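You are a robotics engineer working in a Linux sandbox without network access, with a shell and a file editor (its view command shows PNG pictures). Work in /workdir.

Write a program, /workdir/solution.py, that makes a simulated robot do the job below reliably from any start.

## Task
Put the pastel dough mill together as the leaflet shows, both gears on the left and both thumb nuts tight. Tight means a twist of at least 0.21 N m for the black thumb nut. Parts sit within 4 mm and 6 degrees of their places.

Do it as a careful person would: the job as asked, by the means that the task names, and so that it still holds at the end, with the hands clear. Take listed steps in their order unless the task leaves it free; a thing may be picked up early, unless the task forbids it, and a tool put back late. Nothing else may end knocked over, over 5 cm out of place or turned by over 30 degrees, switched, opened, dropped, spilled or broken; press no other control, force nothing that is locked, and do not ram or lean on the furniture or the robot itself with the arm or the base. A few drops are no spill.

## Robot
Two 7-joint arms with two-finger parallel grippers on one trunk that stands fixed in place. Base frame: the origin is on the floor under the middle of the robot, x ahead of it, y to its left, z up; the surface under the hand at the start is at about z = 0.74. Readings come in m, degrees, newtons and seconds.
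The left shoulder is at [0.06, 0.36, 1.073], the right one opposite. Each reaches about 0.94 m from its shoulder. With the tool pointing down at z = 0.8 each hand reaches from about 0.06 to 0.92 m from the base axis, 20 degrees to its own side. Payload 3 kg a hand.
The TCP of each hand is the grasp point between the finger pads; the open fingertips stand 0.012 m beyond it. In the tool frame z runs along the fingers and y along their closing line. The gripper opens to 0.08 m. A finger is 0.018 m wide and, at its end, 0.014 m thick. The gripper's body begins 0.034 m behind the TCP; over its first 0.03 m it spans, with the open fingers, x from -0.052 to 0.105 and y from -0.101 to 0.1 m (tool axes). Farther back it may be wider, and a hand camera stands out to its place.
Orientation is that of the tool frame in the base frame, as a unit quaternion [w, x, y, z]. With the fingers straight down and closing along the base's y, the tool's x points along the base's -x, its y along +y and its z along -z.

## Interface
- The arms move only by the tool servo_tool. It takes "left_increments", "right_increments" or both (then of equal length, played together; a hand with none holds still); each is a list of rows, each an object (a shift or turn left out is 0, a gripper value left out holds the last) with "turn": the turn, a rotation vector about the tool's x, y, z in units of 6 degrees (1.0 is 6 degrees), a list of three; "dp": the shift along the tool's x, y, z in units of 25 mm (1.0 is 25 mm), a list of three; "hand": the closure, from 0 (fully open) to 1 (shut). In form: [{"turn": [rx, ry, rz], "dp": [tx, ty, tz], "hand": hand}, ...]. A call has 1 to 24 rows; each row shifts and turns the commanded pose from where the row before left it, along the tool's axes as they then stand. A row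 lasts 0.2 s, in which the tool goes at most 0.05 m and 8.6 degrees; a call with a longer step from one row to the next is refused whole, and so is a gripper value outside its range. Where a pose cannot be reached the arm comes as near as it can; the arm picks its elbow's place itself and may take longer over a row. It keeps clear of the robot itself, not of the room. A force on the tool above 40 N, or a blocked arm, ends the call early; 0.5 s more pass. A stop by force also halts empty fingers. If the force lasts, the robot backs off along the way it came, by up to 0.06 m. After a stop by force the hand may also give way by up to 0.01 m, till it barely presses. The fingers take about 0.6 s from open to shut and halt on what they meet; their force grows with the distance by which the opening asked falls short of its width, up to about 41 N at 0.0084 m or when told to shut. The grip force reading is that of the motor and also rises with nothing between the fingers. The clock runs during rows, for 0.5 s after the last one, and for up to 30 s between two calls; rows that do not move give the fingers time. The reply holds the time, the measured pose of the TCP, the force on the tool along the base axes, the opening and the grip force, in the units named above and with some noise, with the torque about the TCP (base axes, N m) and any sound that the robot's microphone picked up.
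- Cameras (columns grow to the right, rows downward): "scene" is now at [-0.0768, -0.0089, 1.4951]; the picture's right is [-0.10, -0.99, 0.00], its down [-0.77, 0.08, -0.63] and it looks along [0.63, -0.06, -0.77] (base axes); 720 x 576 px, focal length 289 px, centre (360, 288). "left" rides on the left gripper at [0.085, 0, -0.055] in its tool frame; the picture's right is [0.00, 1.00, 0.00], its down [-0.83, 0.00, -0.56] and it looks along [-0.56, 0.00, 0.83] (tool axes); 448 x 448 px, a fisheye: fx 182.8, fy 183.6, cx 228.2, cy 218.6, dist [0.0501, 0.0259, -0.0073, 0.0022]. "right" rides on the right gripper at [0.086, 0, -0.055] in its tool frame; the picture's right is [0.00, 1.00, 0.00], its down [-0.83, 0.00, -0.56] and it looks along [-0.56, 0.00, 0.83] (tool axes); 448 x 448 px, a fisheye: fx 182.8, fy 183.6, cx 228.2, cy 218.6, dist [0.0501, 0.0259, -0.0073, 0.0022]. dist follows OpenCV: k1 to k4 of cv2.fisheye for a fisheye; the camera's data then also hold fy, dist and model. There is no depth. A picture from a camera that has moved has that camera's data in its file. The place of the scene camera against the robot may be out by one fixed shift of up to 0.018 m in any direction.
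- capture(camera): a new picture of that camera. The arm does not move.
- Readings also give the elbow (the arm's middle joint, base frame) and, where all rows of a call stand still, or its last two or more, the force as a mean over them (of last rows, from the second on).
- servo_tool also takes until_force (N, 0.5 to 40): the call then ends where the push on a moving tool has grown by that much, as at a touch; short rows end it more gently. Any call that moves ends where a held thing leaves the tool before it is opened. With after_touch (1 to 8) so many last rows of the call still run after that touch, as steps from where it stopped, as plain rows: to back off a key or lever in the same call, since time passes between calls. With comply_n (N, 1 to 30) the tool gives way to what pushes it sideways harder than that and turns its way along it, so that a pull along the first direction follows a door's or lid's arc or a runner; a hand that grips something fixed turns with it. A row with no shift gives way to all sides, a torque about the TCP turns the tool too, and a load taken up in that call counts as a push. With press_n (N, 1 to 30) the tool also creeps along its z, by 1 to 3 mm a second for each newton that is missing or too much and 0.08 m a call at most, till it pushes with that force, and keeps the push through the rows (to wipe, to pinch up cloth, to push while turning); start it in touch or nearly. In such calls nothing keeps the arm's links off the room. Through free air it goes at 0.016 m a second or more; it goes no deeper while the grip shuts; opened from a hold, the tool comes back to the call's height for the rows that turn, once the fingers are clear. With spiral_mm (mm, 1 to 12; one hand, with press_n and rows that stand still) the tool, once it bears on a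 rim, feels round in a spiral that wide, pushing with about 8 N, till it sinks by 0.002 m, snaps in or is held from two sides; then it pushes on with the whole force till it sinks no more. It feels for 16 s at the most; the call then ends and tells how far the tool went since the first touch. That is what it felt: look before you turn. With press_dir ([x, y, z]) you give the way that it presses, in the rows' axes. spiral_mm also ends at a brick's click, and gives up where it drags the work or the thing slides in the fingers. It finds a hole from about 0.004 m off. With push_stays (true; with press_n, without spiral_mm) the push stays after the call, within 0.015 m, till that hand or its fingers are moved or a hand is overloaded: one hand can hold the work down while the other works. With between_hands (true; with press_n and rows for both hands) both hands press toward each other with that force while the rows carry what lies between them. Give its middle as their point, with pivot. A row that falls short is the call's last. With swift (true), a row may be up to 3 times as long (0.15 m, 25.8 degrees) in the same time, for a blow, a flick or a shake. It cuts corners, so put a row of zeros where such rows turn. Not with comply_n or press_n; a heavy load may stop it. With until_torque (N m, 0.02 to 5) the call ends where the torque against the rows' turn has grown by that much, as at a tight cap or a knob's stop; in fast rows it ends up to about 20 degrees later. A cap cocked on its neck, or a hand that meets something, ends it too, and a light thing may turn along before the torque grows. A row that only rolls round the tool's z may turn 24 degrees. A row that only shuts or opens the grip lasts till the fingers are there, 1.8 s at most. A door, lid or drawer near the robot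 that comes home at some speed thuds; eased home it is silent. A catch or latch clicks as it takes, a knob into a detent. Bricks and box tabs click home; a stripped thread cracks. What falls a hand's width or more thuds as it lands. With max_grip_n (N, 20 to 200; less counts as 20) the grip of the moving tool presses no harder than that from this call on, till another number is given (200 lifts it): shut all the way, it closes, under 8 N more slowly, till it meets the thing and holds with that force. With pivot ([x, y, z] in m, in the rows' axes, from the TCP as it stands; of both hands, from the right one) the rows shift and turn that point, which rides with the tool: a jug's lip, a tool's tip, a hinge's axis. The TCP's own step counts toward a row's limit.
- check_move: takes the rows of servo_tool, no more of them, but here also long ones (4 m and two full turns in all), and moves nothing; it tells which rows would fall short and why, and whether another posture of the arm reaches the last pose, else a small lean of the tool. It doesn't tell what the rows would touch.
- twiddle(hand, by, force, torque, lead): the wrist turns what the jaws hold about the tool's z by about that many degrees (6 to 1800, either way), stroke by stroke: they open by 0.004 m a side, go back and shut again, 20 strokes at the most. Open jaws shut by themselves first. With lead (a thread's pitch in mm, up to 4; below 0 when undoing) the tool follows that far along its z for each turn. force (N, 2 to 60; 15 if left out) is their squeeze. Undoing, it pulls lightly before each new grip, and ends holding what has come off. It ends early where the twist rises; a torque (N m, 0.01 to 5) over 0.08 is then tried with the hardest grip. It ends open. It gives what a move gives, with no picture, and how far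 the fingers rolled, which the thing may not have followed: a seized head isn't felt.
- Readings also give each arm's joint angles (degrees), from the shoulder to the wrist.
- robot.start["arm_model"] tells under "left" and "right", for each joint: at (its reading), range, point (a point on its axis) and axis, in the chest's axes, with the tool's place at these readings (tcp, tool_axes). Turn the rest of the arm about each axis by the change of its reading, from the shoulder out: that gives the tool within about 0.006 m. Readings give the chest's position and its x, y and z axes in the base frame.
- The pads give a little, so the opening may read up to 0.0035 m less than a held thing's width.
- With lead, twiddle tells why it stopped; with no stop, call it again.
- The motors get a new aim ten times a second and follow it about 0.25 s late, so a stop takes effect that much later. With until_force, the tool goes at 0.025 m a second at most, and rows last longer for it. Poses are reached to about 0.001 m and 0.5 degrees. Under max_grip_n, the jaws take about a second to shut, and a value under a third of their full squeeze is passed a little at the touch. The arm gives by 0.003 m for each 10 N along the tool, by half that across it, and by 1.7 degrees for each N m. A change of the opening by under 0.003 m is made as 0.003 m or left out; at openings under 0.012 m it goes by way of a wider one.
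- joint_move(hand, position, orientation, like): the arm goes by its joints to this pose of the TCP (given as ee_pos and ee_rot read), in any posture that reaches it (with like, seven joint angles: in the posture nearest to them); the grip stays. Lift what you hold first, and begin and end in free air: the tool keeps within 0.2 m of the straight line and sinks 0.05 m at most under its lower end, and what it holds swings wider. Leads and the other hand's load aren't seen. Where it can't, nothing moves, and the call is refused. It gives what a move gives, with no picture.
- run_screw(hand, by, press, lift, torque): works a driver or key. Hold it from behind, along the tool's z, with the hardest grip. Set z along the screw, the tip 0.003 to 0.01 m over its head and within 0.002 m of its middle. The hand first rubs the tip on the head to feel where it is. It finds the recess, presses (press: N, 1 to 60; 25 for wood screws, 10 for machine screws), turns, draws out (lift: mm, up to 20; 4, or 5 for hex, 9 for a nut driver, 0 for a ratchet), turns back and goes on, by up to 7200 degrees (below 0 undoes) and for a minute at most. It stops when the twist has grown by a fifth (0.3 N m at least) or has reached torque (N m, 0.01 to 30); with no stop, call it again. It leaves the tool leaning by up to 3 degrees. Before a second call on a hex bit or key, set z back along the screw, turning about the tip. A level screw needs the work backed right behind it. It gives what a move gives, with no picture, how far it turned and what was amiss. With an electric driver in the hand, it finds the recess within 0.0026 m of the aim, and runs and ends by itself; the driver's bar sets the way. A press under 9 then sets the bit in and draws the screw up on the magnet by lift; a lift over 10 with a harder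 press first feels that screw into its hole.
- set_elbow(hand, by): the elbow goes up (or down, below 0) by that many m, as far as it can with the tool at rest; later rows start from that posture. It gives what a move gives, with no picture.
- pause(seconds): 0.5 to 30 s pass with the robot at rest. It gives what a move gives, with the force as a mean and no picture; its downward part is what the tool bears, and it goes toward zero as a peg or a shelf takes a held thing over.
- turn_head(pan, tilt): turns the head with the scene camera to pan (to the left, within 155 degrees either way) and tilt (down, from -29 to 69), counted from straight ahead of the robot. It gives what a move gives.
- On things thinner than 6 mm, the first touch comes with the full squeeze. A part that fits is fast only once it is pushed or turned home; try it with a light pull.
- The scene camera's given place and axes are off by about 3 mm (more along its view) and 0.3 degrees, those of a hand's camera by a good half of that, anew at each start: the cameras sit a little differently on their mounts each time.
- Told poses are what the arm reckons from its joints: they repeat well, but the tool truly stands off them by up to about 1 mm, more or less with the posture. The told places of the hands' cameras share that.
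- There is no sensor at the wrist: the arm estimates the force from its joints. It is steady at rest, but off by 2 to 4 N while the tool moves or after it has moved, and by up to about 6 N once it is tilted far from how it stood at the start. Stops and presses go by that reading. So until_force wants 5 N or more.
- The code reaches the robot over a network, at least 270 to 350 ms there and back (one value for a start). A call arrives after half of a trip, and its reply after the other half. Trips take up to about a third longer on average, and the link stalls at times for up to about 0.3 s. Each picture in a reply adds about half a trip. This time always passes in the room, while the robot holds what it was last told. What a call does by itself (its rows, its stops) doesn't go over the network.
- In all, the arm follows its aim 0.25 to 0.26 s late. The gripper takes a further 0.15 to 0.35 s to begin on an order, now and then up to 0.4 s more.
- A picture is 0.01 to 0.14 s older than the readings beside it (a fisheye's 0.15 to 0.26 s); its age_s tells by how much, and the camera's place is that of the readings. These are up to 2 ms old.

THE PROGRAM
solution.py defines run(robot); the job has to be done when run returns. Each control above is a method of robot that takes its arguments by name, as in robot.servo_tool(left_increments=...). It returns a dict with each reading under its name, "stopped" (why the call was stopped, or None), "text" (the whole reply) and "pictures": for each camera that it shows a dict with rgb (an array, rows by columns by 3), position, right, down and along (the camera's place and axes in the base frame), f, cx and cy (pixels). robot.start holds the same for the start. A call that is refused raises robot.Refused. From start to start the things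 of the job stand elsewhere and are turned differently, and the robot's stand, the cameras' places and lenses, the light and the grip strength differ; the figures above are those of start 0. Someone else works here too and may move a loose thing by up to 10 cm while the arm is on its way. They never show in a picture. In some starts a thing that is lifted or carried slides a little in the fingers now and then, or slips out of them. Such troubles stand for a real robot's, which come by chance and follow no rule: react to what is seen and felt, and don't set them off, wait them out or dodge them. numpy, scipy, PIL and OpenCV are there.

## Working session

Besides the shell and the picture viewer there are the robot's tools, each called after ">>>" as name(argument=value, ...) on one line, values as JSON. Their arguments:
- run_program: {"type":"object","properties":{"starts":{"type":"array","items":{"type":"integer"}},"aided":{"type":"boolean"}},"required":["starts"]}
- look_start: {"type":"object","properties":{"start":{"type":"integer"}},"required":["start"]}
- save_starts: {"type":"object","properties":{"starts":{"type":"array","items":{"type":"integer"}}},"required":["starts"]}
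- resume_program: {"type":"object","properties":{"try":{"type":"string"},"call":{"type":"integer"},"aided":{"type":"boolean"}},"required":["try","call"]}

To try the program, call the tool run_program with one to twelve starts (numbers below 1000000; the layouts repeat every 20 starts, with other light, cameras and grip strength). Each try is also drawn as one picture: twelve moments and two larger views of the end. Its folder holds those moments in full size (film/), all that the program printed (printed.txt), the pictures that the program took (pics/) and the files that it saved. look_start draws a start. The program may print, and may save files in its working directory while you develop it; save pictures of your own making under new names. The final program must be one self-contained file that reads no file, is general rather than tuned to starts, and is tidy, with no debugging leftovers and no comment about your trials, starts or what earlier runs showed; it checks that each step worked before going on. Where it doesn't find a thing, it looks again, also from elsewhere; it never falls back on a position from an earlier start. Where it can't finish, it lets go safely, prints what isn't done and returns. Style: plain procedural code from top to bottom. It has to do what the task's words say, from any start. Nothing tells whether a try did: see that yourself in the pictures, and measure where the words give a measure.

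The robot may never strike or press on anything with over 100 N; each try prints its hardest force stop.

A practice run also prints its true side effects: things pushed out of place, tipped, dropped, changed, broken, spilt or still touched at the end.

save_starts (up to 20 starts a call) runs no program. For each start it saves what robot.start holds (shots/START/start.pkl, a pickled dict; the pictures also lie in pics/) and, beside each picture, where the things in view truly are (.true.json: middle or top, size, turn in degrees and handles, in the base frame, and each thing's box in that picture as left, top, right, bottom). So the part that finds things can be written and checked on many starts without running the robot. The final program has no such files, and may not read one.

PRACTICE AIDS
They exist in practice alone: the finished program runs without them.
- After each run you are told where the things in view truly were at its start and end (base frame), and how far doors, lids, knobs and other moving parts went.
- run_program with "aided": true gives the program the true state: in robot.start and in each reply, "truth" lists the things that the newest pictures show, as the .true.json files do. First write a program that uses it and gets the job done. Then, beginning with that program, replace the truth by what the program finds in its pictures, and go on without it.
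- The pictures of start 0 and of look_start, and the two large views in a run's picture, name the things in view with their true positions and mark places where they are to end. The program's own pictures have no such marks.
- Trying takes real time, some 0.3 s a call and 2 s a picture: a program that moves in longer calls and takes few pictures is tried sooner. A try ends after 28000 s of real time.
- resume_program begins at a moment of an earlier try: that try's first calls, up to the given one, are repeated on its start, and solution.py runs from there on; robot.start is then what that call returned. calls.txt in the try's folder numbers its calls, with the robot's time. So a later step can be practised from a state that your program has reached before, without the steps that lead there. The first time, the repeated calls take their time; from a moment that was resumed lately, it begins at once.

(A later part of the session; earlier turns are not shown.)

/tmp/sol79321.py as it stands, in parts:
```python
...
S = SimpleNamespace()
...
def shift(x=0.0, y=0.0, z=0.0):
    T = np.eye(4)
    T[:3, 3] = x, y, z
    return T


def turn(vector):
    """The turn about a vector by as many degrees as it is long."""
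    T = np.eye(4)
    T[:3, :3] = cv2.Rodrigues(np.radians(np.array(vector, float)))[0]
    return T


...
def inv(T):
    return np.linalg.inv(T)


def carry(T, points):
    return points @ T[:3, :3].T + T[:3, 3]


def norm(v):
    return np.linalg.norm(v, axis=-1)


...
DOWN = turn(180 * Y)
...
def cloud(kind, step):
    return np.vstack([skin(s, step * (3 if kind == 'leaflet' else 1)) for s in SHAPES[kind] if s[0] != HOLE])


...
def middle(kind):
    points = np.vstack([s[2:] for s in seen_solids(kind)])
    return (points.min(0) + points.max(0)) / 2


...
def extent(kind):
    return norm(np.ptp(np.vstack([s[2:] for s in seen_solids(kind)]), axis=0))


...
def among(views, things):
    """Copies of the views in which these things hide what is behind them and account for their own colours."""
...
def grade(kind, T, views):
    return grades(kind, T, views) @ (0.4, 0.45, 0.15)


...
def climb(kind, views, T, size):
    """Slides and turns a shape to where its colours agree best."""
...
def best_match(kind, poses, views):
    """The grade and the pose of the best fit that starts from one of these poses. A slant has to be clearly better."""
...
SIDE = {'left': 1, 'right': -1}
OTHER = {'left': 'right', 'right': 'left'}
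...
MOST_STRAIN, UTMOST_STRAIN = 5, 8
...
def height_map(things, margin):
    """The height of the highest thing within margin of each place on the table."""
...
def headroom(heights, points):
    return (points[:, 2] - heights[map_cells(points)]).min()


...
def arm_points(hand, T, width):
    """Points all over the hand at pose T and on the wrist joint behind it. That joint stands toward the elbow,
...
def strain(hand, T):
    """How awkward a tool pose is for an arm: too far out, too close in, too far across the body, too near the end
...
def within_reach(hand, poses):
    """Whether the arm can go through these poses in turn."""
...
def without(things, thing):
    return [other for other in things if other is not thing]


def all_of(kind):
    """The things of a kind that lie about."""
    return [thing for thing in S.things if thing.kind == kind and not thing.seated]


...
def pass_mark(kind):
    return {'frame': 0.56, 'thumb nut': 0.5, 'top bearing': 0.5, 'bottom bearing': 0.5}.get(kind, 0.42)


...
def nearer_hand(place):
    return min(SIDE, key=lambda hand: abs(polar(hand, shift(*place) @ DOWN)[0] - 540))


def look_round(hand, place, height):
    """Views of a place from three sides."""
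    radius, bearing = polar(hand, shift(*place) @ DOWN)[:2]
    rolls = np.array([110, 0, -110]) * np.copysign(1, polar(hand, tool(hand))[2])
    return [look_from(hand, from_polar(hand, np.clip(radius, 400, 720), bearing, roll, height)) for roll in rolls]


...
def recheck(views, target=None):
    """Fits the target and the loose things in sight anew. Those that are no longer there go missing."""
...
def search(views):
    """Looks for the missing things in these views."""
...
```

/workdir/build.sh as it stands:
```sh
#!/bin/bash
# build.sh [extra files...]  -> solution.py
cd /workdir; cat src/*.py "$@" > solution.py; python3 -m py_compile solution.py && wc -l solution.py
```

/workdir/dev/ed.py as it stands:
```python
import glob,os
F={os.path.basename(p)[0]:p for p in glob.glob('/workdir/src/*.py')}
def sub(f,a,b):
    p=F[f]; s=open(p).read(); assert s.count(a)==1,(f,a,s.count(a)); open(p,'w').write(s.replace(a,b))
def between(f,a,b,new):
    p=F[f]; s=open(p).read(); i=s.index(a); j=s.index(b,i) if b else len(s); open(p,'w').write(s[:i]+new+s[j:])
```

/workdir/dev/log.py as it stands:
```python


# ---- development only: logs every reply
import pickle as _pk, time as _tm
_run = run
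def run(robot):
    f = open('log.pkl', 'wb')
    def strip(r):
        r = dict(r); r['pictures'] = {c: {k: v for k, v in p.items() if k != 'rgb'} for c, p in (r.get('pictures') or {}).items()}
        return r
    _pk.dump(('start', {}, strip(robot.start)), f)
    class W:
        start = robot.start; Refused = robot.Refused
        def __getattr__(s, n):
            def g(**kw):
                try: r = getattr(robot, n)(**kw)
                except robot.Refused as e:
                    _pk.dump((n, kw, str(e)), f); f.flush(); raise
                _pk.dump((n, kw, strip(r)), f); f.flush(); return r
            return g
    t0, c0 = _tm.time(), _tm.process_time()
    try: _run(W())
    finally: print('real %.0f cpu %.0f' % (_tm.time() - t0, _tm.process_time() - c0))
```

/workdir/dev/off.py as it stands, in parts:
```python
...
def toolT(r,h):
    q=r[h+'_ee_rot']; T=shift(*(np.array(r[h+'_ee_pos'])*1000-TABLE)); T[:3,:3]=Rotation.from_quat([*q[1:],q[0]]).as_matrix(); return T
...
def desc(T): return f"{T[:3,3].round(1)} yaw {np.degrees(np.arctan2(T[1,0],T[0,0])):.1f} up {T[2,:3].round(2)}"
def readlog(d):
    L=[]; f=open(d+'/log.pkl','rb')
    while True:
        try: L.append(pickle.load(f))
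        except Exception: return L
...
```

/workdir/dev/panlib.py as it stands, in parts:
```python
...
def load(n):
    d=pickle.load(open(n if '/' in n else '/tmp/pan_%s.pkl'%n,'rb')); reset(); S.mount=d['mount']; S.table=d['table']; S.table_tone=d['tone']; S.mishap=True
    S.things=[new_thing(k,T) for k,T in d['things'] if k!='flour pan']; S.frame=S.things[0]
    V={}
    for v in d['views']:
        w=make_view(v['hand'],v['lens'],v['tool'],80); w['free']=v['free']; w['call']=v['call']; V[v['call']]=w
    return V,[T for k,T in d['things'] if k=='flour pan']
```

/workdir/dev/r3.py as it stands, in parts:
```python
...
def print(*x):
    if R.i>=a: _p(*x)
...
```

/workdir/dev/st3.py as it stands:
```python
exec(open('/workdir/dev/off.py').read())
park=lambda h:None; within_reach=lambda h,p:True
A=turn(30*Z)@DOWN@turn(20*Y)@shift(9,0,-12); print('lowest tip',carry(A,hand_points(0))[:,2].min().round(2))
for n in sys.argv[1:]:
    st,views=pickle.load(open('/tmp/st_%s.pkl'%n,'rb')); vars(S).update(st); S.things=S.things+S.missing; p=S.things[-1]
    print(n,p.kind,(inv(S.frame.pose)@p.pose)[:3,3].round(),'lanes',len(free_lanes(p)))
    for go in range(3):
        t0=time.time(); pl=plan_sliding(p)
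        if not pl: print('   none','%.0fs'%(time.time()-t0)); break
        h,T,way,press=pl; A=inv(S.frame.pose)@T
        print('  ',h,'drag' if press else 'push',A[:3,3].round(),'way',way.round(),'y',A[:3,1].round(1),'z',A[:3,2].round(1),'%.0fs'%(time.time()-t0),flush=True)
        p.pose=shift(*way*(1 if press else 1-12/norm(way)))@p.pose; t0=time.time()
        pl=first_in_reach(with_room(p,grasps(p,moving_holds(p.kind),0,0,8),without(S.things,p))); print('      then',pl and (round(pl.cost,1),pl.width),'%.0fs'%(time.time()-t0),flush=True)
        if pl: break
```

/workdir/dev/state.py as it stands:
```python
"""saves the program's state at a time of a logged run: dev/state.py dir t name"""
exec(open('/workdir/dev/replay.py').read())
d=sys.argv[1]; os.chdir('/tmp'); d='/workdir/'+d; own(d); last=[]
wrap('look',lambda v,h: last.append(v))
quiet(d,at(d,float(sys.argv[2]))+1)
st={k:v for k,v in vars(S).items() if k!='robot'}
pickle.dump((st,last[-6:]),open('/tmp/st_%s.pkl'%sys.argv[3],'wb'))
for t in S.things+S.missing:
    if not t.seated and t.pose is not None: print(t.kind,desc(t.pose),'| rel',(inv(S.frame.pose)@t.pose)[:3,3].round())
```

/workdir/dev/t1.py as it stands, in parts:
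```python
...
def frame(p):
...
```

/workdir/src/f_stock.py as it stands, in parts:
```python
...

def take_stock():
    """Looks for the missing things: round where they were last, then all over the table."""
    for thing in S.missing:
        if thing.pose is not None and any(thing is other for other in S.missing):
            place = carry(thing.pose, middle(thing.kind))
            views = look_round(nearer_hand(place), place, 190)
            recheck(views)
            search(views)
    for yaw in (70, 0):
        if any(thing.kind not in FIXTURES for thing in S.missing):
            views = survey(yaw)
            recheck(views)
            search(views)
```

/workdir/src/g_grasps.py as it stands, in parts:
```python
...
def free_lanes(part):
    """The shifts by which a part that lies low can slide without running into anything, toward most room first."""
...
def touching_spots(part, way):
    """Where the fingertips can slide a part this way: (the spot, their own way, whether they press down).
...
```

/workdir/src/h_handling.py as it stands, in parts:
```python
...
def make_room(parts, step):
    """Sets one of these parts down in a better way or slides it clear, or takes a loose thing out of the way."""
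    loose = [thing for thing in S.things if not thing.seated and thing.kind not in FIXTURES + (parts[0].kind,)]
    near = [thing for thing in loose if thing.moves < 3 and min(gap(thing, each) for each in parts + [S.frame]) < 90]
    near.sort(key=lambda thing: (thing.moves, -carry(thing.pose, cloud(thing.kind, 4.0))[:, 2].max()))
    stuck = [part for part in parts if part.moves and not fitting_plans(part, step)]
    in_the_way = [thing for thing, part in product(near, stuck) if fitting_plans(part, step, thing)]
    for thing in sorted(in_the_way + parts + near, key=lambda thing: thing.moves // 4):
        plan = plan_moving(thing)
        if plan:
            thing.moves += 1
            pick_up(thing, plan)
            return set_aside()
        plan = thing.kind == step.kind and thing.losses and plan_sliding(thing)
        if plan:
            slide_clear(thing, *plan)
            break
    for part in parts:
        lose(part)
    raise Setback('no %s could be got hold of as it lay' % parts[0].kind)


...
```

```bash
cd /workdir; cat > /tmp/e.py <<'E'
exec(open('/workdir/dev/ed.py').read())
sub('h',"thing.moves // 4","thing.moves // 6")
E
python3 /tmp/e.py; rm -rf old/src_056; cp -r src old/src_058; ./build.sh dev/h_state_052_start36.py dev/log.py; head -c 300 dev/h_state_052_start36.py; echo; tail -5 dev/h_state_052_start36.py
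```

```text
1737 solution.py


# ---- development only: goes on from the middle of an earlier try
_ST = {'things': [{'kind': 'frame', 'pose': [[0.9999994239496454, 0.001070891047608695, 7.275123653796983e-05, 458.03561846338414], [-0.0010708650849312565, 0.9999993632644183, -0.00035597573924800945, 49.841276045531274], [-7.3132
    done = sum(t.seated for t in S.things)
    for each in STEPS[done:done + 1]:
        ok = do_step(each); print(each.kind, ok)
        if not ok: break
    wind_up()
```

>>> resume_program(try="runs/047_start36", call=417, aided=true)

```text
start 36: the program ran to its end; ended at 1321 s after 120 calls; force stops 1, the hardest at 51 N; side effects: ps bridge was dropped, not set down; ps idler was dropped, not set down; picture: runs/058_start36/film.png
truly, at the start (base frame, m): flour pan middle [0.577, 0.296, 0.751], turned 121.0 degrees; bottom bearing middle [0.386, 0.367, 0.751], turned -107.0 degrees; bottom bearing middle [0.449, 0.443, 0.751], turned 163.0 degrees; hand wheel roller middle [0.561, 0.051, 0.769], turned 94.0 degrees; spacer block middle [0.313, 0.28, 0.761], turned -45.0 degrees; spacer block middle [0.374, 0.285, 0.761], turned -133.0 degrees; plain roller middle [0.42, -0.243, 0.78], turned -91.0 degrees; top bearing middle [0.318, 0.23, 0.761], turned -75.0 degrees; top bearing middle [0.334, 0.436, 0.761], turned 73.0 degrees; top plate middle [0.307, 0.036, 0.758], turned -109.0 degrees; black thumb nut middle [0.264, -0.154, 0.752], turned 116.0 degrees; black thumb nut middle [0.304, -0.224, 0.752], turned 50.0 degrees; leaflet middle [0.756, 0.342, 0.873], turned -91.0 degrees; roller rest middle [0.46, -0.25, 0.761], turned -91.0 degrees; wooden rest middle [0.307, 0.036, 0.747], turned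 -109.0 degrees
truly, at the end (base frame, m): flour pan middle [0.458, 0.048, 0.759], turned 90.0 degrees; hand wheel roller middle [0.459, 0.033, 0.802], turned -90.0 degrees; spacer block middle [0.458, -0.025, 0.823], turned -90.0 degrees; spacer block middle [0.458, 0.125, 0.823], turned -90.0 degrees; plain roller middle [0.458, 0.057, 0.844], turned -90.0 degrees; top bearing middle [0.458, 0.125, 0.865], turned -90.0 degrees; top bearing middle [0.458, -0.025, 0.865], turned -90.0 degrees; top plate middle [0.459, 0.05, 0.872], turned -90.0 degrees; black thumb nut middle [0.264, -0.154, 0.752], turned 116.0 degrees; black thumb nut middle [0.304, -0.224, 0.752], turned 50.0 degrees
   top p -96,-24,11 up-0.0,-0.2,1.0 move w58/61 ln34
At 1018 s, the fingers did not get the top plate as planned.
At 1100 s, no top plate could be got hold of as it lay.
At 1172 s, no top plate could be got hold of as it lay.
   top p -99,-91,1 up0.0,0.0,1.0 move w58/58 ln8
   top p 202,-90,0 up0.0,0.0,1.0 fit
top plate True
real 406 cpu 120
```

```bash
cd /workdir; cat > /tmp/q.py <<'E'
exec(open('/workdir/dev/off.py').read())
L=readlog(sys.argv[1]); rd={}
for i,(n,kw,r) in enumerate(L):
    if isinstance(r,str): continue
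    rd.update(r); t=rd['clock']
    if n=='servo_tool' and any(float(a)<=t<=float(b) for a,b in zip(sys.argv[2::2],sys.argv[3::2])):
        h='left' if 'left_increments' in kw else 'right'; T=toolT(rd,h)
        print(i,'%.0f'%t,h[0],len(kw[h+'_increments']),T[:3,3].round(),'y',T[:3,1].round(2),'z',T[:3,2].round(2),'w%.0f'%(rd[h+'_width']*1e3),np.round(rd[h+'_wrist_force']),(r['stopped'] or '')[:90])
    if r.get('truth') and len(sys.argv)>2 and float(sys.argv[2])<=t<=float(sys.argv[-1]):
        s=str([(x['name'],np.round(x['centre'],3).tolist(),x.get('yaw'),x.get('tilt')) for x in r['truth'] if x['name'] in('top plate','wooden rest')])
        if s!=rd.get('s') and len(s)>70: rd['s']=s; print('    ',round(t),s)
E
cp /tmp/q.py dev/touch.py; python3 /tmp/q.py runs/058_start36 1005 1020 1085 1101 1160 1180 | cut -c1-190
```

```text
15 1007 l 16 [359. -61. 102.] y [ 0.93 -0.38 -0.02] z [ 0.2   0.53 -0.82] w77 [0. 1. 0.] 
     1007 [('top plate', [0.362, 0.026, 0.755], -95.0, 12), ('wooden rest', [0.305, 0.035, 0.747], -109.0, 0)]
17 1010 l 7 [358. -61.  70.] y [ 0.93 -0.38 -0.03] z [ 0.19  0.53 -0.83] w77 [1. 0. 2.] 
18 1013 l 8 [356. -60.  32.] y [ 0.93 -0.37 -0.03] z [ 0.18  0.54 -0.82] w77 [0. 1. 0.] 
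19 1014 l 3 [356. -60.  24.] y [ 0.93 -0.37 -0.03] z [ 0.19  0.53 -0.82] w77 [1. 1. 1.] 
20 1016 l 3 [356. -60.  20.] y [ 0.93 -0.37 -0.02] z [ 0.19  0.53 -0.83] w77 [2. 0. 0.] 
21 1018 l 1 [341. -69.  30.] y [ 0.93 -0.37 -0.03] z [ 0.18  0.53 -0.83] w10 [ 0.  0. -0.] stopped in row 1 (left hand): the force on the tool passed its limit at 51 N (the readings
     1018 [('top plate', [0.367, 0.029, 0.754], -90.0, 11), ('wooden rest', [0.305, 0.035, 0.747], -108.0, 0)]
23 1020 l 1 [342. -68.  30.] y [ 0.93 -0.37 -0.03] z [ 0.18  0.53 -0.83] w18 [ 2.  1. -0.] 
35 1087 r 24 [382. 130. 111.] y [-0.43  0.89 -0.13] z [ 0.3   0.   -0.96] w21 [-1. -1.  0.] 
36 1089 r 7 [384. 147. 110.] y [ 0.  1. -0.] z [ 0.34 -0.   -0.94] w21 [-0.  1.  1.] 
37 1090 r 1 [384. 147. 110.] y [0. 1. 0.] z [ 0.34  0.   -0.94] w0 [-1.  1.  1.] 
38 1094 r 15 [383. 145.  37.] y [-0.  1. -0.] z [ 0.34 -0.   -0.94] w0 [-1. -1.  1.] 
39 1096 r 5 [384. 145.  27.] y [-0.  1. -0.] z [ 0.34 -0.   -0.94] w0 [-2.  1.  0.] 
40 1098 r 24 [383. 132.  27.] y [-0.  1.  0.] z [ 0.34  0.   -0.94] w0 [-1.  1.  1.] stopped in row 7 (right hand): the force on the tool changed by as much as was asked; the 
     1098 [('top plate', [0.367, 0.025, 0.754], -91.0, 10), ('wooden rest', [0.304, 0.035, 0.747], -108.0, 0)]
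41 1100 r 4 [385. 143.  39.] y [-0.  1.  0.] z [ 0.34  0.   -0.94] w0 [ 0.  1. -1.] 
54 1161 r 15 [383. 142.  38.] y [ 0.  1. -0.] z [ 0.34 -0.   -0.94] w0 [-1.  0.  1.] 
55 1163 r 6 [383. 142.  27.] y [ 0.  1. -0.] z [ 0.34 -0.   -0.94] w0 [-1.  1.  0.] 
56 1169 r 24 [375.  72.  27.] y [ 0.  1. -0.] z [ 0.34 -0.   -0.94] w0 [-0.  2.  1.] 
     1169 [('top plate', [0.361, -0.033, 0.751], -93.0, 5), ('wooden rest', [0.303, 0.033, 0.747], -109.0, 0)]
57 1171 r 4 [375.  60.  26.] y [ 0.  1. -0.] z [ 0.34 -0.   -0.94] w0 [-1.  1.  0.] 
     1171 [('top plate', [0.36, -0.041, 0.744], -93.0, 0), ('wooden rest', [0.303, 0.033, 0.747], -109.0, 0)]
58 1172 r 4 [376.  70.  39.] y [ 0.  1. -0.] z [ 0.34 -0.   -0.94] w0 [-1.  0.  0.] 
59 1174 r 1 [376.  70.  38.] y [ 0.  1. -0.] z [ 0.34 -0.   -0.94] w8 [-2.  0.  0.] 
60 1177 r 9 [376.  70. 200.] y [0. 1. 0.] z [ 0.34 -0.   -0.94] w8 [-1.  0.  0.] 
```

```bash
cd /workdir; ( timeout 570 python3 dev/mkresume.py runs/053_start33 454 1 && cp dev/h_state.py dev/h_state_33.py ); ./build.sh dev/h_state_050_start20.py dev/log.py
```

```text
seated 8 missing ['top bearing'] held None
1737 solution.py
```

>>> resume_program(try="runs/047_start20", call=521, aided=true)

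```text
start 20: the program ran to its end; ended at 3066 s after 706 calls; force stops 0; side effects: ps bridge on the floor; ps bridge was dropped, not set down; ps idler was dropped, not set down; picture: runs/059_start20/film.png
truly, at the start (base frame, m): flour pan middle [0.372, 0.304, 0.751], turned -85.0 degrees; bottom bearing middle [0.49, 0.195, 0.751], turned 35.0 degrees; bottom bearing middle [0.546, 0.167, 0.751], turned 28.0 degrees; hand wheel roller middle [0.667, -0.099, 0.769], turned 97.0 degrees; spacer block middle [0.401, 0.182, 0.761], turned -156.0 degrees; spacer block middle [0.521, 0.374, 0.761], turned -116.0 degrees; plain roller middle [0.471, -0.294, 0.78], turned -78.0 degrees; top bearing middle [0.632, 0.18, 0.761], turned -107.0 degrees; top bearing middle [0.599, 0.286, 0.761], turned 8.0 degrees; top plate middle [0.429, -0.052, 0.758], turned -91.0 degrees; black thumb nut middle [0.391, -0.19, 0.752], turned -162.0 degrees; black thumb nut middle [0.369, -0.409, 0.752], turned -163.0 degrees; roller rest middle [0.512, -0.293, 0.761], turned -78.0 degrees; leaflet middle [0.797, 0.286, 0.873], turned -94.0 degrees; wooden rest middle [0.429, -0.052, 0.747], turned -91.0 degrees
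truly, at the end (base frame, m): flour pan middle [0.558, -0.05, 0.759], turned -91.0 degrees; hand wheel roller middle [0.559, -0.064, 0.802], turned -90.0 degrees; spacer block middle [0.558, 0.026, 0.823], turned -90.0 degrees; spacer block middle [0.558, -0.125, 0.823], turned -90.0 degrees; plain roller middle [0.558, -0.042, 0.844], turned -90.0 degrees; top bearing middle [0.558, 0.025, 0.865], turned 89.0 degrees; top bearing middle [0.558, -0.125, 0.865], turned 91.0 degrees; top plate middle [0.21, -0.238, 0.004], turned -3.0 degrees; black thumb nut middle [0.391, -0.19, 0.752], turned -162.0 degrees; black thumb nut middle [0.369, -0.409, 0.752], turned -163.0 degrees
At 1246 s, no top plate could be got hold of as it lay.
At 1348 s, no top plate is to be seen.
At 1450 s, no top plate is to be seen.
At 1537 s, no top plate is to be seen.
At 1639 s, no top plate is to be seen.
At 1727 s, no top plate is to be seen.
At 1829 s, no top plate is to be seen.
At 1917 s, no top plate is to be seen.
At 2019 s, no top plate is to be seen.
At 2107 s, no top plate is to be seen.
At 2209 s, no top plate is to be seen.
At 2297 s, no top plate is to be seen.
At 2399 s, no top plate is to be seen.
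At 2487 s, no top plate is to be seen.
At 2589 s, no top plate is to be seen.
At 2677 s, no top plate is to be seen.
At 2780 s, no top plate is to be seen.
At 2868 s, no top plate is to be seen.
At 2970 s, no top plate is to be seen.
At 3059 s, no top plate is to be seen.
top plate False
real 1621 cpu 151
```

```bash
cd /workdir; timeout 100 python3 dev/touch.py runs/059_start20 1166 1262 | cut -c1-200
```

```text
2 1171 r 21 [485. -54. 192.] y [ 0.49  0.87 -0.  ] z [ 0. -0. -1.] w48 [ 0. -1.  0.] 
     1171 [('top plate', [0.473, -0.074, 0.765], -96.0, 13), ('wooden rest', [0.419, -0.052, 0.747], -96.0, 0)]
4 1176 r 19 [485. -54. 191.] y [-0.99  0.16  0.  ] z [-0.  0. -1.] w48 [-1. -0.  2.] 
6 1182 r 19 [485. -53. 191.] y [ 0.19 -0.98  0.  ] z [ 0.  0. -1.] w48 [ 0. -0.  1.] 
8 1218 r 24 [ 423. -597.  342.] y [-0.19  0.98  0.01] z [ 0.    0.01 -1.  ] w48 [-0.  1. -1.] 
9 1220 r 5 [ 400. -620.  348.] y [-0.01  1.    0.01] z [ 0.    0.01 -1.  ] w48 [-0. -0.  1.] 
11 1226 l 24 [567. -86. 178.] y [ 0.07 -0.98  0.19] z [ 0.5  -0.13 -0.86] w62 [ 0. -1. -0.] 
12 1228 l 7 [ 502. -191.  162.] y [-0.25 -0.97  0.  ] z [ 0.56 -0.15 -0.82] w62 [-2. -1.  0.] 
13 1230 l 1 [ 502. -191.  162.] y [-0.25 -0.97  0.  ] z [ 0.56 -0.15 -0.82] w0 [-2. -1.  0.] 
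14 1235 l 23 [ 498. -190.   52.] y [-0.26 -0.97 -0.  ] z [ 0.55 -0.15 -0.82] w0 [-0. -1. -0.] 
15 1237 l 6 [ 498. -191.   42.] y [-0.26 -0.97  0.  ] z [ 0.55 -0.15 -0.82] w0 [-2.  0.  1.] 
16 1243 l 24 [ 483. -122.   42.] y [-0.26 -0.97  0.  ] z [ 0.55 -0.15 -0.82] w0 [-2. -2. -0.] 
     1243 [('top plate', [0.186, -0.231, 0.032], -12.0, 18), ('wooden rest', [0.415, -0.054, 0.747], -95.0, 0)]
17 1245 l 4 [ 480. -111.   43.] y [-0.26 -0.97  0.  ] z [ 0.55 -0.15 -0.82] w0 [-1. -1.  0.] 
     1245 [('top plate', [0.186, -0.231, 0.032], -12.0, 19), ('wooden rest', [0.415, -0.054, 0.747], -95.0, 0)]
18 1246 l 4 [ 482. -121.   54.] y [-0.26 -0.97  0.  ] z [ 0.55 -0.15 -0.82] w0 [-1. -1. -2.] 
     1246 [('top plate', [0.186, -0.231, 0.032], -12.0, 18), ('wooden rest', [0.415, -0.054, 0.747], -95.0, 0)]
19 1248 l 1 [ 482. -121.   54.] y [-0.26 -0.97  0.  ] z [ 0.55 -0.15 -0.82] w8 [-1. -1. -2.] 
20 1250 l 8 [ 482. -121.  200.] y [-0.26 -0.97  0.  ] z [ 0.55 -0.15 -0.83] w8 [-2. -0. -1.] 
21 1256 l 24 [451. 578. 337.] y [0.32 0.95 0.  ] z [ 0.06 -0.02 -1.  ] w8 [-2. -1.  1.] 
22 1258 l 6 [399. 619. 350.] y [-0.  1. -0.] z [ 0. -0. -1.] w8 [-1. -1.  0.] 
```

```bash
cd /workdir; cat > /tmp/e.py <<'E'
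exec(open('/workdir/dev/ed.py').read())
between('g','def touching_spots(part, way):',None,'''def touching_spots(part, way):
    """Where the fingertips can slide a part this way: (the spot, their own way, whether they press down).
    A small part follows when they press on its top. Behind a part they stay so low that it can't get under them."""
    points, ahead = carry(part.pose, cloud(part.kind, 2.0)), way / norm(way)
    centre = carry(part.pose, middle(part.kind)) * (1, 1, 0)
    along, across, up = ((points - centre) @ np.c_[ahead, np.cross(Z, ahead), Z]).T
    top, rear = points[up > up.max() - 2], along[np.abs(across) < 14].min()
    on_top = [(top[norm(top - top.mean(0) - lead * ahead).argmin()], way, True) for lead in (6, 30)]
    behind = [(centre + (rear - 26) * ahead + height * Z, way + 12 * ahead, False) for height in (2, 10)]
    return on_top + behind if extent(part.kind) < 100 else behind


def plan_sliding(part):
    """How shut fingers can slide a part toward open room: the hand, its first pose, its way, and whether it presses."""
    heights, own = height_map(without(S.things, part), 3), height_map([part], 2)
    for lane in free_lanes(part):
        for spot, way, pressing in touching_spots(part, lane):
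            options = []
            for hand, yaw, lean in product(SIDE, range(0, 360, 15), (0, -20, 20, -35, 35)):
                T = shift(*spot) @ turn(yaw * Z) @ DOWN @ turn(lean * Y) @ shift(9 * np.sign(lean), 0, -12)
                path = (arm_points(hand, shift(*k * way) @ T, 0) for k in np.linspace(0, 1, 5))
                if (strain(hand, T) < UTMOST_STRAIN and all(headroom(heights, points) > 1 for points in path)
                        and headroom(own, arm_points(hand, T, 0)) > -3):
                    options.append((strain(hand, T) + abs(lean) / 20, hand, T))
            for _, hand, T in sorted(options, key=lambda option: option[0])[:3]:
                park(OTHER[hand])
                if within_reach(hand, [shift(z=150) @ T, T, shift(*way) @ T]):
                    return hand, T, way, pressing
    return None
''')
E
python3 /tmp/e.py; ( timeout 400 python3 dev/st3.py a28 a33 25 > /tmp/o1.txt 2>&1 & timeout 400 python3 dev/st3.py p20 p36 29 37 > /tmp/o2.txt 2>&1 & wait ); cat /tmp/o1.txt /tmp/o2.txt; sed -i 's/for _ in range(20):\n//' dev/h_state_050_start20.py; cat > dev/h_short.py <<'E'


# ---- development only: gives up early
_report, _n = report, []
def report(setback):
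    _report(setback); _n.append(1)
    if 'to be seen' in str(setback) or len(_n) > 7: raise SystemError('enough')
_run0 = run
def run(robot):
    with suppress(SystemError): _run0(robot)
E
./build.sh dev/h_state_050_start20.py dev/h_short.py dev/log.py
```

```text
lowest tip 0.0
a28 bottom bearing [  69. -184.   22.] lanes 12
   right drag [  67. -189.   34.] way [-14. -43.   0.] y [-0.  1.  0.] z [ 0.  0. -1.] 0s
      then (np.float64(22.7), 36) 5s
a33 top bearing [161.  78.  11.] lanes 44
   right drag [150.  63.  34.] way [-15. -68.   0.] y [-0.3  1.   0. ] z [ 0.  0. -1.] 0s
      then (np.float64(14.4), np.float64(43.0)) 14s
25 top bearing [ 88. -28.  11.] lanes 66
   left drag [ 97. -20.  34.] way [ 52. -47.   0.] y [-0.3 -1.  -0. ] z [ 0.  0. -1.] 0s
      then (np.float64(8.4), 14) 1s
lowest tip 0.0
p20 top plate [-84. -24.  21.] lanes 68
   left push [ -85. -144.   25.] way [ 0. 57.  0.] y [-0.5 -0.9  0. ] z [ 0.5 -0.3 -0.8] 11s
      then None 7s
   left push [-47. 137.  25.] way [-25. -78.   0.] y [ 0.7  0.7 -0. ] z [ 0.4 -0.4 -0.8] 10s
      then (np.float64(6.2), 58) 3s
p36 top plate [-97. -24.  11.] lanes 15
   right push [-71.  94.  25.] way [-17. -80.   0.] y [ 0.3  1.  -0. ] z [ 0.6 -0.1 -0.8] 1s
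      then (np.float64(7.1), 58) 2s
29 top bearing [169. 113.  11.] lanes 79
   left drag [169.  96.  33.] way [-35. -61.   0.] y [-0.  1.  0.] z [ 0.  0. -1.] 0s
      then (np.float64(6.5), 14) 11s
37 thumb nut [ 309. -136.   10.] lanes 120
   right drag [ 297. -151.   47.] way [-70.   7.   0.] y [-0.5  0.9  0. ] z [ 0.5  0.3 -0.8] 0s
      then (np.float64(4.8), 31) 4s
1745 solution.py
```

>>> resume_program(try="runs/047_start20", call=521, aided=true)

```text
start 20: the program ran to its end; ended at 1621 s after 90 calls; force stops 0; side effects: none; picture: runs/060_start20/film.png
truly, at the start (base frame, m): flour pan middle [0.372, 0.304, 0.751], turned -85.0 degrees; bottom bearing middle [0.49, 0.195, 0.751], turned 35.0 degrees; bottom bearing middle [0.546, 0.167, 0.751], turned 28.0 degrees; hand wheel roller middle [0.667, -0.099, 0.769], turned 97.0 degrees; spacer block middle [0.401, 0.182, 0.761], turned -156.0 degrees; spacer block middle [0.521, 0.374, 0.761], turned -116.0 degrees; plain roller middle [0.471, -0.294, 0.78], turned -78.0 degrees; top bearing middle [0.632, 0.18, 0.761], turned -107.0 degrees; top bearing middle [0.599, 0.286, 0.761], turned 8.0 degrees; top plate middle [0.429, -0.052, 0.758], turned -91.0 degrees; black thumb nut middle [0.391, -0.19, 0.752], turned -162.0 degrees; black thumb nut middle [0.369, -0.409, 0.752], turned -163.0 degrees; roller rest middle [0.512, -0.293, 0.761], turned -78.0 degrees; leaflet middle [0.797, 0.286, 0.873], turned -94.0 degrees; wooden rest middle [0.429, -0.052, 0.747], turned -91.0 degrees
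truly, at the end (base frame, m): flour pan middle [0.558, -0.05, 0.759], turned -91.0 degrees; bottom bearing middle [0.558, -0.124, 0.791], turned -90.0 degrees; bottom bearing middle [0.558, 0.025, 0.791], turned 90.0 degrees; hand wheel roller middle [0.559, -0.064, 0.802], turned -90.0 degrees; spacer block middle [0.558, 0.026, 0.823], turned -90.0 degrees; spacer block middle [0.558, -0.125, 0.823], turned -90.0 degrees; plain roller middle [0.558, -0.042, 0.844], turned -90.0 degrees; top bearing middle [0.558, 0.025, 0.865], turned 89.0 degrees; top bearing middle [0.558, -0.125, 0.865], turned 91.0 degrees; top plate middle [0.466, -0.031, 0.753], turned -90.0 degrees; black thumb nut middle [0.6, -0.5, 0.752], turned -123.0 degrees; black thumb nut middle [0.369, -0.409, 0.752], turned -163.0 degrees; wooden rest middle [0.408, -0.046, 0.747], turned -90.0 degrees; roller rest middle [0.511, -0.292, 0.761], turned -78.0 degrees
At 1243 s, no top plate could be got hold of as it lay.
   thumb -167,-141,1 up-0.0,-0.0,1.0 move w31/31 ln8
At 1337 s, no top plate could be got hold of as it lay.
At 1385 s, no top plate could be got hold of as it lay.
At 1429 s, no top plate could be got hold of as it lay.
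At 1490 s, no top plate could be got hold of as it lay.
At 1533 s, no top plate could be got hold of as it lay.
At 1577 s, no top plate could be got hold of as it lay.
At 1621 s, no top plate could be got hold of as it lay.
real 623 cpu 343
```

```bash
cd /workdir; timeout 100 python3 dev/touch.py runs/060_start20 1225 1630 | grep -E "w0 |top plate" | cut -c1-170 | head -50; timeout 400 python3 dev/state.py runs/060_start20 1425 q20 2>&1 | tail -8
```

```text
     1226 [('top plate', [0.473, -0.074, 0.765], -96.0, 13), ('wooden rest', [0.419, -0.052, 0.747], -96.0, 0)]
13 1230 l 1 [ 479. -193.  134.] y [-0.5  -0.87  0.  ] z [ 0.5  -0.29 -0.82] w0 [-2. -1.  0.] 
14 1235 l 20 [ 474. -193.   35.] y [-0.5  -0.87  0.  ] z [ 0.5  -0.29 -0.82] w0 [-2. -0. -0.] 
15 1237 l 6 [ 473. -192.   25.] y [-0.5  -0.87 -0.  ] z [ 0.5  -0.28 -0.82] w0 [-2. -0.  0.] 
16 1242 l 19 [ 473. -136.   27.] y [-0.5  -0.87 -0.  ] z [ 0.49 -0.28 -0.82] w0 [-1. -1.  2.] 
     1242 [('top plate', [0.466, -0.031, 0.753], -90.0, 18), ('wooden rest', [0.408, -0.046, 0.747], -90.0, 0)]
17 1243 l 3 [ 474. -143.   38.] y [-0.5  -0.87 -0.  ] z [ 0.49 -0.28 -0.82] w0 [-2. -1. -1.] 
     1243 [('top plate', [0.466, -0.031, 0.753], -90.0, 17), ('wooden rest', [0.408, -0.046, 0.747], -90.0, 0)]
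frame [557.8 -49.9  -0.1] yaw 0.0 up [0. 0. 1.] | rel [0. 0. 0.]
leaflet [701.6 292.9   5. ] yaw -94.8 up [0.   0.87 0.48] | rel [144. 343.   5.]
plate rest [428.9 -52.    0.1] yaw -90.5 up [-0. -0.  1.] | rel [-129.   -2.    0.]
roller rest [ 511.2 -292.9   -0.2] yaw 101.7 up [0. 0. 1.] | rel [ -47. -243.    0.]
thumb nut [ 369.4 -407.6    0.3] yaw 163.7 up [-0.  0.  1.] | rel [-189. -358.    1.]
thumb nut [ 600. -500.    0.] yaw 60.0 up [0. 0. 1.] | rel [  42. -450.    0.]
top plate [464.8 -31.5   9. ] yaw 89.8 up [-0.    0.24  0.97] | rel [-93.  18.   9.]
```

```bash
cd /workdir; cat > /tmp/e.py <<'E'
exec(open('/workdir/dev/ed.py').read())
sub('f','''def take_stock():
''','''def refit_rests(views):
    """The wooden rests are light, so a part that fell or slid may have shifted them."""
    for rest in all_of('plate rest') + all_of('roller rest'):
        between = among(views, without(S.things, rest))
        mark, pose = best_match(rest.kind, [rest.pose, climb(rest.kind, between, rest.pose, 100)], between)
        if mark > max(pass_mark(rest.kind), grade(rest.kind, rest.pose, between) + 0.1):
            rest.pose = pose


def take_stock():
''')
sub('f','''            views = look_round(nearer_hand(place), place, 190)
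            recheck(views)
            search(views)
''','''            views = look_round(nearer_hand(place), place, 190)
            recheck(views)
            search(views)
            refit_rests(views)
''')
E
python3 /tmp/e.py; cat > /tmp/q.py <<'E'
exec(open('/workdir/dev/off.py').read())
park=lambda h:None; within_reach=lambda h,p:True
for n in sys.argv[1:]:
    st,views=pickle.load(open('/tmp/st_%s.pkl'%n,'rb')); vars(S).update(st); S.things=S.things+S.missing; p=S.things[-1]; V=views[-4:-1] if n!='q20' else views[-3:]
    for rest in all_of('plate rest') + all_of('roller rest'):
        t0=time.time(); between = among(V, without(S.things, rest))
        mark, pose = best_match(rest.kind, [rest.pose, climb(rest.kind, between, rest.pose, 100)], between)
        print(n,rest.kind,desc(rest.pose)[:36],'%.2f'%grade(rest.kind,rest.pose,between),'->',desc(pose),'%.2f'%mark,'%.1fs'%(time.time()-t0))
    if n in('q20',):
        refit_rests(V); pl=plan_sliding(p); print(len(free_lanes(p)),pl and (pl[0],(inv(S.frame.pose)@pl[1])[:3,3].round(),pl[2].round()))
E
( timeout 400 python3 /tmp/q.py q20 p20 p36 > /tmp/o1.txt 2>&1 & timeout 400 python3 /tmp/q.py a28 a33 a37 a39 25 29 37 > /tmp/o2.txt 2>&1 & wait ); cat /tmp/o1.txt /tmp/o2.txt
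```

```text
q20 plate rest [428.9 -52.    0.1] yaw -90.5 up [-0 0.08 -> [407.9 -46.    0.8] yaw -89.4 up [ 0. -0.  1.] 0.84 0.4s
q20 roller rest [ 511.2 -292.9   -0.2] yaw 101.7 up  0.83 -> [ 511.4 -292.2   -0.2] yaw 102.0 up [0. 0. 1.] 0.86 0.6s
12 ('right', array([ -75., -101.,   24.]), array([-9., 82.,  0.]))
p20 plate rest [428.9 -52.    0.1] yaw -90.5 up [-0 0.43 -> [418.9 -52.2   0.5] yaw -96.2 up [-0. -0.  1.] 0.81 0.3s
p20 roller rest [ 511.2 -292.9   -0.2] yaw 101.7 up  0.79 -> [ 511.3 -292.1    0. ] yaw 102.0 up [0. 0. 1.] 0.83 0.5s
p36 plate rest [307.4  35.8   0.4] yaw -109.3 up [0 0.45 -> [304.1  34.8   0.8] yaw -108.4 up [-0.  0.  1.] 0.83 0.4s
p36 roller rest [ 459.7 -250.4    0.1] yaw 88.5 up [ 0.68 -> [ 459.5 -253.3   -0.4] yaw 89.2 up [ 0. -0.  1.] 0.83 0.5s
a28 plate rest [438.4  24.1   0.1] yaw 100.3 up [0. 0.19 -> [438.4  24.2   0.1] yaw 99.9 up [0. 0. 1.] 0.20 0.4s
a28 roller rest [ 669.3 -183.9    0.5] yaw -82.5 up  0.68 -> [ 670.4 -183.5    0.7] yaw -82.6 up [0. 0. 1.] 0.76 0.5s
a33 plate rest [418.7 -49.9   0.1] yaw 80.5 up [-0. 0.69 -> [418.2 -50.9   0.2] yaw 80.7 up [-0.  0.  1.] 0.79 0.3s
a33 roller rest [ 506.6 -322.7   -0.3] yaw 99.2 up [ 0.70 -> [ 507.5 -323.8   -0.6] yaw 99.4 up [0. 0. 1.] 0.73 0.3s
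a37 plate rest [454.1  99.3  -0. ] yaw 87.4 up [ 0. 0.78 -> [454.2  99.9   0.3] yaw 87.3 up [ 0. -0.  1.] 0.83 0.3s
a37 roller rest [ 577.9 -136.9   -0.1] yaw -89.7 up  0.47 -> [ 578.2 -136.2    0.1] yaw -89.4 up [-0.  0.  1.] 0.58 0.6s
a39 plate rest [305.3  -1.9  -0.1] yaw 118.9 up [-0 0.72 -> [304.4  -1.   -0.1] yaw 118.8 up [-0.  0.  1.] 0.80 0.3s
a39 roller rest [ 574.  -237.4    0.4] yaw -113.0 up 0.78 -> [ 573.7 -236.9    0. ] yaw -112.9 up [-0. -0.  1.] 0.83 0.7s
25 plate rest [367.4  35.3   0. ] yaw -91.5 up [ 0 0.16 -> [367.   35.9  -0.3] yaw -91.5 up [0. 0. 1.] 0.19 0.3s
25 roller rest [ 443.5 -246.1   -0.3] yaw -83.2 up  0.76 -> [ 443.7 -246.     0.2] yaw -83.3 up [-0.  0.  1.] 0.78 0.4s
29 plate rest [424.3  38.4  -0. ] yaw -100.7 up [- 0.16 -> [424.5  37.8  -0.1] yaw -100.9 up [-0.  0.  1.] 0.18 0.3s
29 roller rest [ 547.8 -310.4    0. ] yaw 84.4 up [ 0.00 -> [ 547.8 -310.4    0. ] yaw 84.4 up [-0. -0.  1.] 0.00 0.2s
37 plate rest [454.1  99.2  -0. ] yaw 87.5 up [ 0. 0.83 -> [453.6  99.1  -0.1] yaw 87.2 up [ 0. -0.  1.] 0.85 0.3s
37 roller rest [ 577.8 -136.9    0.1] yaw -89.6 up  0.82 -> [ 578.2 -137.1    0.1] yaw -89.5 up [0. 0. 1.] 0.84 0.6s
```

```bash
cd /workdir; ./build.sh dev/h_state_050_start20.py dev/h_short.py dev/log.py
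```

```text
1755 solution.py
```

>>> resume_program(try="runs/047_start20", call=521, aided=true)

```text
start 20: the program ran to its end; ended at 1599 s after 152 calls; force stops 0; side effects: none; picture: runs/061_start20/film.png
truly, at the start (base frame, m): flour pan middle [0.372, 0.304, 0.751], turned -85.0 degrees; bottom bearing middle [0.49, 0.195, 0.751], turned 35.0 degrees; bottom bearing middle [0.546, 0.167, 0.751], turned 28.0 degrees; hand wheel roller middle [0.667, -0.099, 0.769], turned 97.0 degrees; spacer block middle [0.401, 0.182, 0.761], turned -156.0 degrees; spacer block middle [0.521, 0.374, 0.761], turned -116.0 degrees; plain roller middle [0.471, -0.294, 0.78], turned -78.0 degrees; top bearing middle [0.632, 0.18, 0.761], turned -107.0 degrees; top bearing middle [0.599, 0.286, 0.761], turned 8.0 degrees; top plate middle [0.429, -0.052, 0.758], turned -91.0 degrees; black thumb nut middle [0.391, -0.19, 0.752], turned -162.0 degrees; black thumb nut middle [0.369, -0.409, 0.752], turned -163.0 degrees; roller rest middle [0.512, -0.293, 0.761], turned -78.0 degrees; leaflet middle [0.797, 0.286, 0.873], turned -94.0 degrees; wooden rest middle [0.429, -0.052, 0.747], turned -91.0 degrees
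truly, at the end (base frame, m): flour pan middle [0.558, -0.05, 0.759], turned -91.0 degrees; hand wheel roller middle [0.559, -0.064, 0.802], turned -90.0 degrees; spacer block middle [0.558, 0.026, 0.823], turned -90.0 degrees; spacer block middle [0.558, -0.125, 0.823], turned -90.0 degrees; plain roller middle [0.558, -0.042, 0.844], turned -90.0 degrees; top bearing middle [0.558, 0.025, 0.865], turned 89.0 degrees; top bearing middle [0.558, -0.125, 0.865], turned 91.0 degrees; top plate middle [0.463, 0.047, 0.751], turned -87.0 degrees; black thumb nut middle [0.391, -0.19, 0.752], turned -162.0 degrees; black thumb nut middle [0.369, -0.409, 0.752], turned -163.0 degrees; wooden rest middle [0.4, -0.03, 0.747], turned -86.0 degrees; leaflet middle [0.797, 0.286, 0.873], turned -94.0 degrees; roller rest middle [0.511, -0.292, 0.761], turned -78.0 degrees
At 1243 s, no top plate could be got hold of as it lay.
   top p -92,16,11 up-0.0,0.2,1.0 move w58/61 ln16
At 1292 s, the hand has no room at the top plate.
At 1345 s, no top plate could be got hold of as it lay.
   top p -99,83,8 up-0.0,0.2,1.0 move w58/61 ln16
At 1394 s, the fingers did not get the top plate as planned.
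   top p -98,84,8 up-0.0,0.3,1.0 move w58/61 ln6
At 1444 s, the top plate slipped out of the fingers.
   top p -95,90,7 up-0.0,0.2,1.0 move w58/61 ln24
At 1498 s, the fingers did not get the top plate as planned.
   top p -97,90,8 up-0.0,0.2,1.0 move w58/61 ln4
At 1549 s, the top plate slipped out of the fingers.
   top p -94,94,8 up-0.0,0.2,1.0 move w58/61 ln4
At 1599 s, the top plate slipped out of the fingers.
real 554 cpu 152
```

```bash
cd /workdir; timeout 100 python3 dev/touch.py runs/050_start20 1166 1600 | grep -E "w0 |top plate" | cut -c1-150 | head -14; cat > /tmp/q.py <<'E'
exec(open('/workdir/dev/off.py').read())
park=lambda h:None; within_reach=lambda h,p:True
for n in sys.argv[1:]:
    st,views=pickle.load(open('/tmp/st_%s.pkl'%n,'rb')); vars(S).update(st); S.things=S.things+S.missing; p=S.things[-1]
    refit_rests(views[-4:-1]); H,own=height_map(without(S.things,p),3),height_map([p],2); shown=0
    print(n,desc(inv(S.frame.pose)@p.pose))
    for k,lane in enumerate(free_lanes(p)):
        spot,way,_=touching_spots(p,lane)[0]; res=[]
        for h in (2,10,16,20):
            s=np.r_[spot[:2],h]; c=0
            for hand,yaw,lean in product(SIDE,range(0,360,15),(0,-20,20,-35,35)):
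                T=shift(*s)@turn(yaw*Z)@DOWN@turn(lean*Y)@shift(9*np.sign(lean),0,-12)
                c+=strain(hand,T)<8 and all(headroom(H,arm_points(hand,shift(*j*way)@T,0))>1 for j in np.linspace(0,1,5)) and headroom(own,arm_points(hand,T,0))>-3
            res.append(int(c))
        if any(res): print('  ',k,lane[:2].round(),carry(inv(S.frame.pose),spot)[:2].round(),res); shown+=1
        if shown>9: break
E
( timeout 400 python3 /tmp/q.py p20 > /tmp/o1.txt 2>&1 & timeout 400 python3 /tmp/q.py p36 > /tmp/o2.txt 2>&1 & wait ); cat /tmp/o1.txt /tmp/o2.txt
```

```text
     1171 [('top plate', [0.473, -0.074, 0.765], -96.0, 13), ('wooden rest', [0.419, -0.052, 0.747], -96.0, 0)]
30 1291 l 1 [ 461. -189.   97.] y [0.1  0.99 0.  ] z [ 0.  0. -1.] w0 [-1. -1.  2.] 
31 1295 l 12 [ 461. -189.   40.] y [ 0.1   0.99 -0.  ] z [ 0. -0. -1.] w0 [-3.  1.  2.] 
32 1296 l 5 [ 460. -188.   31.] y [ 0.1   0.99 -0.  ] z [-0.01 -0.   -1.  ] w0 [-2. -0.  1.] 
33 1302 l 24 [ 468. -119.   31.] y [0.1  0.99 0.  ] z [ 0.  0. -1.] w0 [-1. -2.  1.] 
     1302 [('top plate', [0.467, -0.013, 0.754], -90.0, 20), ('wooden rest', [0.415, -0.046, 0.747], -90.0, 0)]
34 1304 l 4 [ 470. -108.   32.] y [0.1  0.99 0.  ] z [ 0.  0. -1.] w0 [-2. -3.  2.] 
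     1304 [('top plate', [0.467, -0.002, 0.753], -90.0, 19), ('wooden rest', [0.413, -0.044, 0.747], -90.0, 0)]
35 1308 l 17 [ 461. -189.   29.] y [0.1  0.99 0.01] z [ 0.    0.01 -1.  ] w0 [-2.  1.  1.] 
     1369 [('top plate', [0.467, -0.003, 0.753], -90.0, 17), ('wooden rest', [0.411, -0.044, 0.747], -90.0, 0)]
     1369 [('top plate', [0.466, -0.003, 0.754], -91.0, 14), ('wooden rest', [0.411, -0.044, 0.747], -90.0, 1)]
     1371 [('top plate', [0.459, -0.003, 0.754], -84.0, 15), ('wooden rest', [0.406, -0.048, 0.747], -86.0, 0)]
     1374 [('top plate', [0.459, -0.003, 0.753], -85.0, 18), ('wooden rest', [0.406, -0.048, 0.747], -86.0, 0)]
     1422 [('top plate', [0.465, 0.0, 0.753], -88.0, 12), ('wooden rest', [0.405, -0.049, 0.747], -85.0, 0)]
p20 [-84.1 -23.6  21.5] yaw -95.6 up [-0.02  0.21  0.98]
   48 [-7. 70.] [ -72. -145.] [0, 0, 0, 2]
   50 [ -9. -44.] [-60.  94.] [0, 0, 0, 2]
   51 [-5. 45.] [ -72. -145.] [0, 0, 0, 2]
   52 [ -5. -45.] [-73.  94.] [0, 0, 4, 8]
   53 [ 0. 70.] [ -85. -143.] [0, 0, 4, 16]
   54 [ 0. 45.] [ -85. -143.] [0, 2, 10, 20]
   55 [ -0. -45.] [-85.  96.] [0, 12, 20, 26]
   56 [ 5. 45.] [ -97. -141.] [2, 10, 26, 38]
   57 [  5. -45.] [-98.  98.] [0, 0, 40, 40]
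   58 [ 7. 70.] [ -97. -141.] [0, 4, 18, 32]
p36 [-96.8 -23.7  11.4] yaw -94.6 up [-0.05 -0.17  0.98]
   3 [-22. -67.] [-58.  92.] [0, 0, 0, 4]
   4 [-15. -68.] [-71.  94.] [0, 2, 6, 8]
   9 [ -7. -70.] [-84.  94.] [2, 13, 17, 24]
   10 [-14. -43.] [-58.  92.] [0, 0, 0, 2]
   11 [ -9. -44.] [-71.  94.] [0, 2, 6, 8]
   12 [ -5. -45.] [-84.  94.] [3, 15, 19, 26]
   13 [-5. 45.] [ -83. -145.] [4, 16, 24, 28]
   14 [ 0. 70.] [ -96. -143.] [18, 28, 28, 34]
   15 [ 0. 45.] [ -96. -143.] [28, 36, 37, 41]
```

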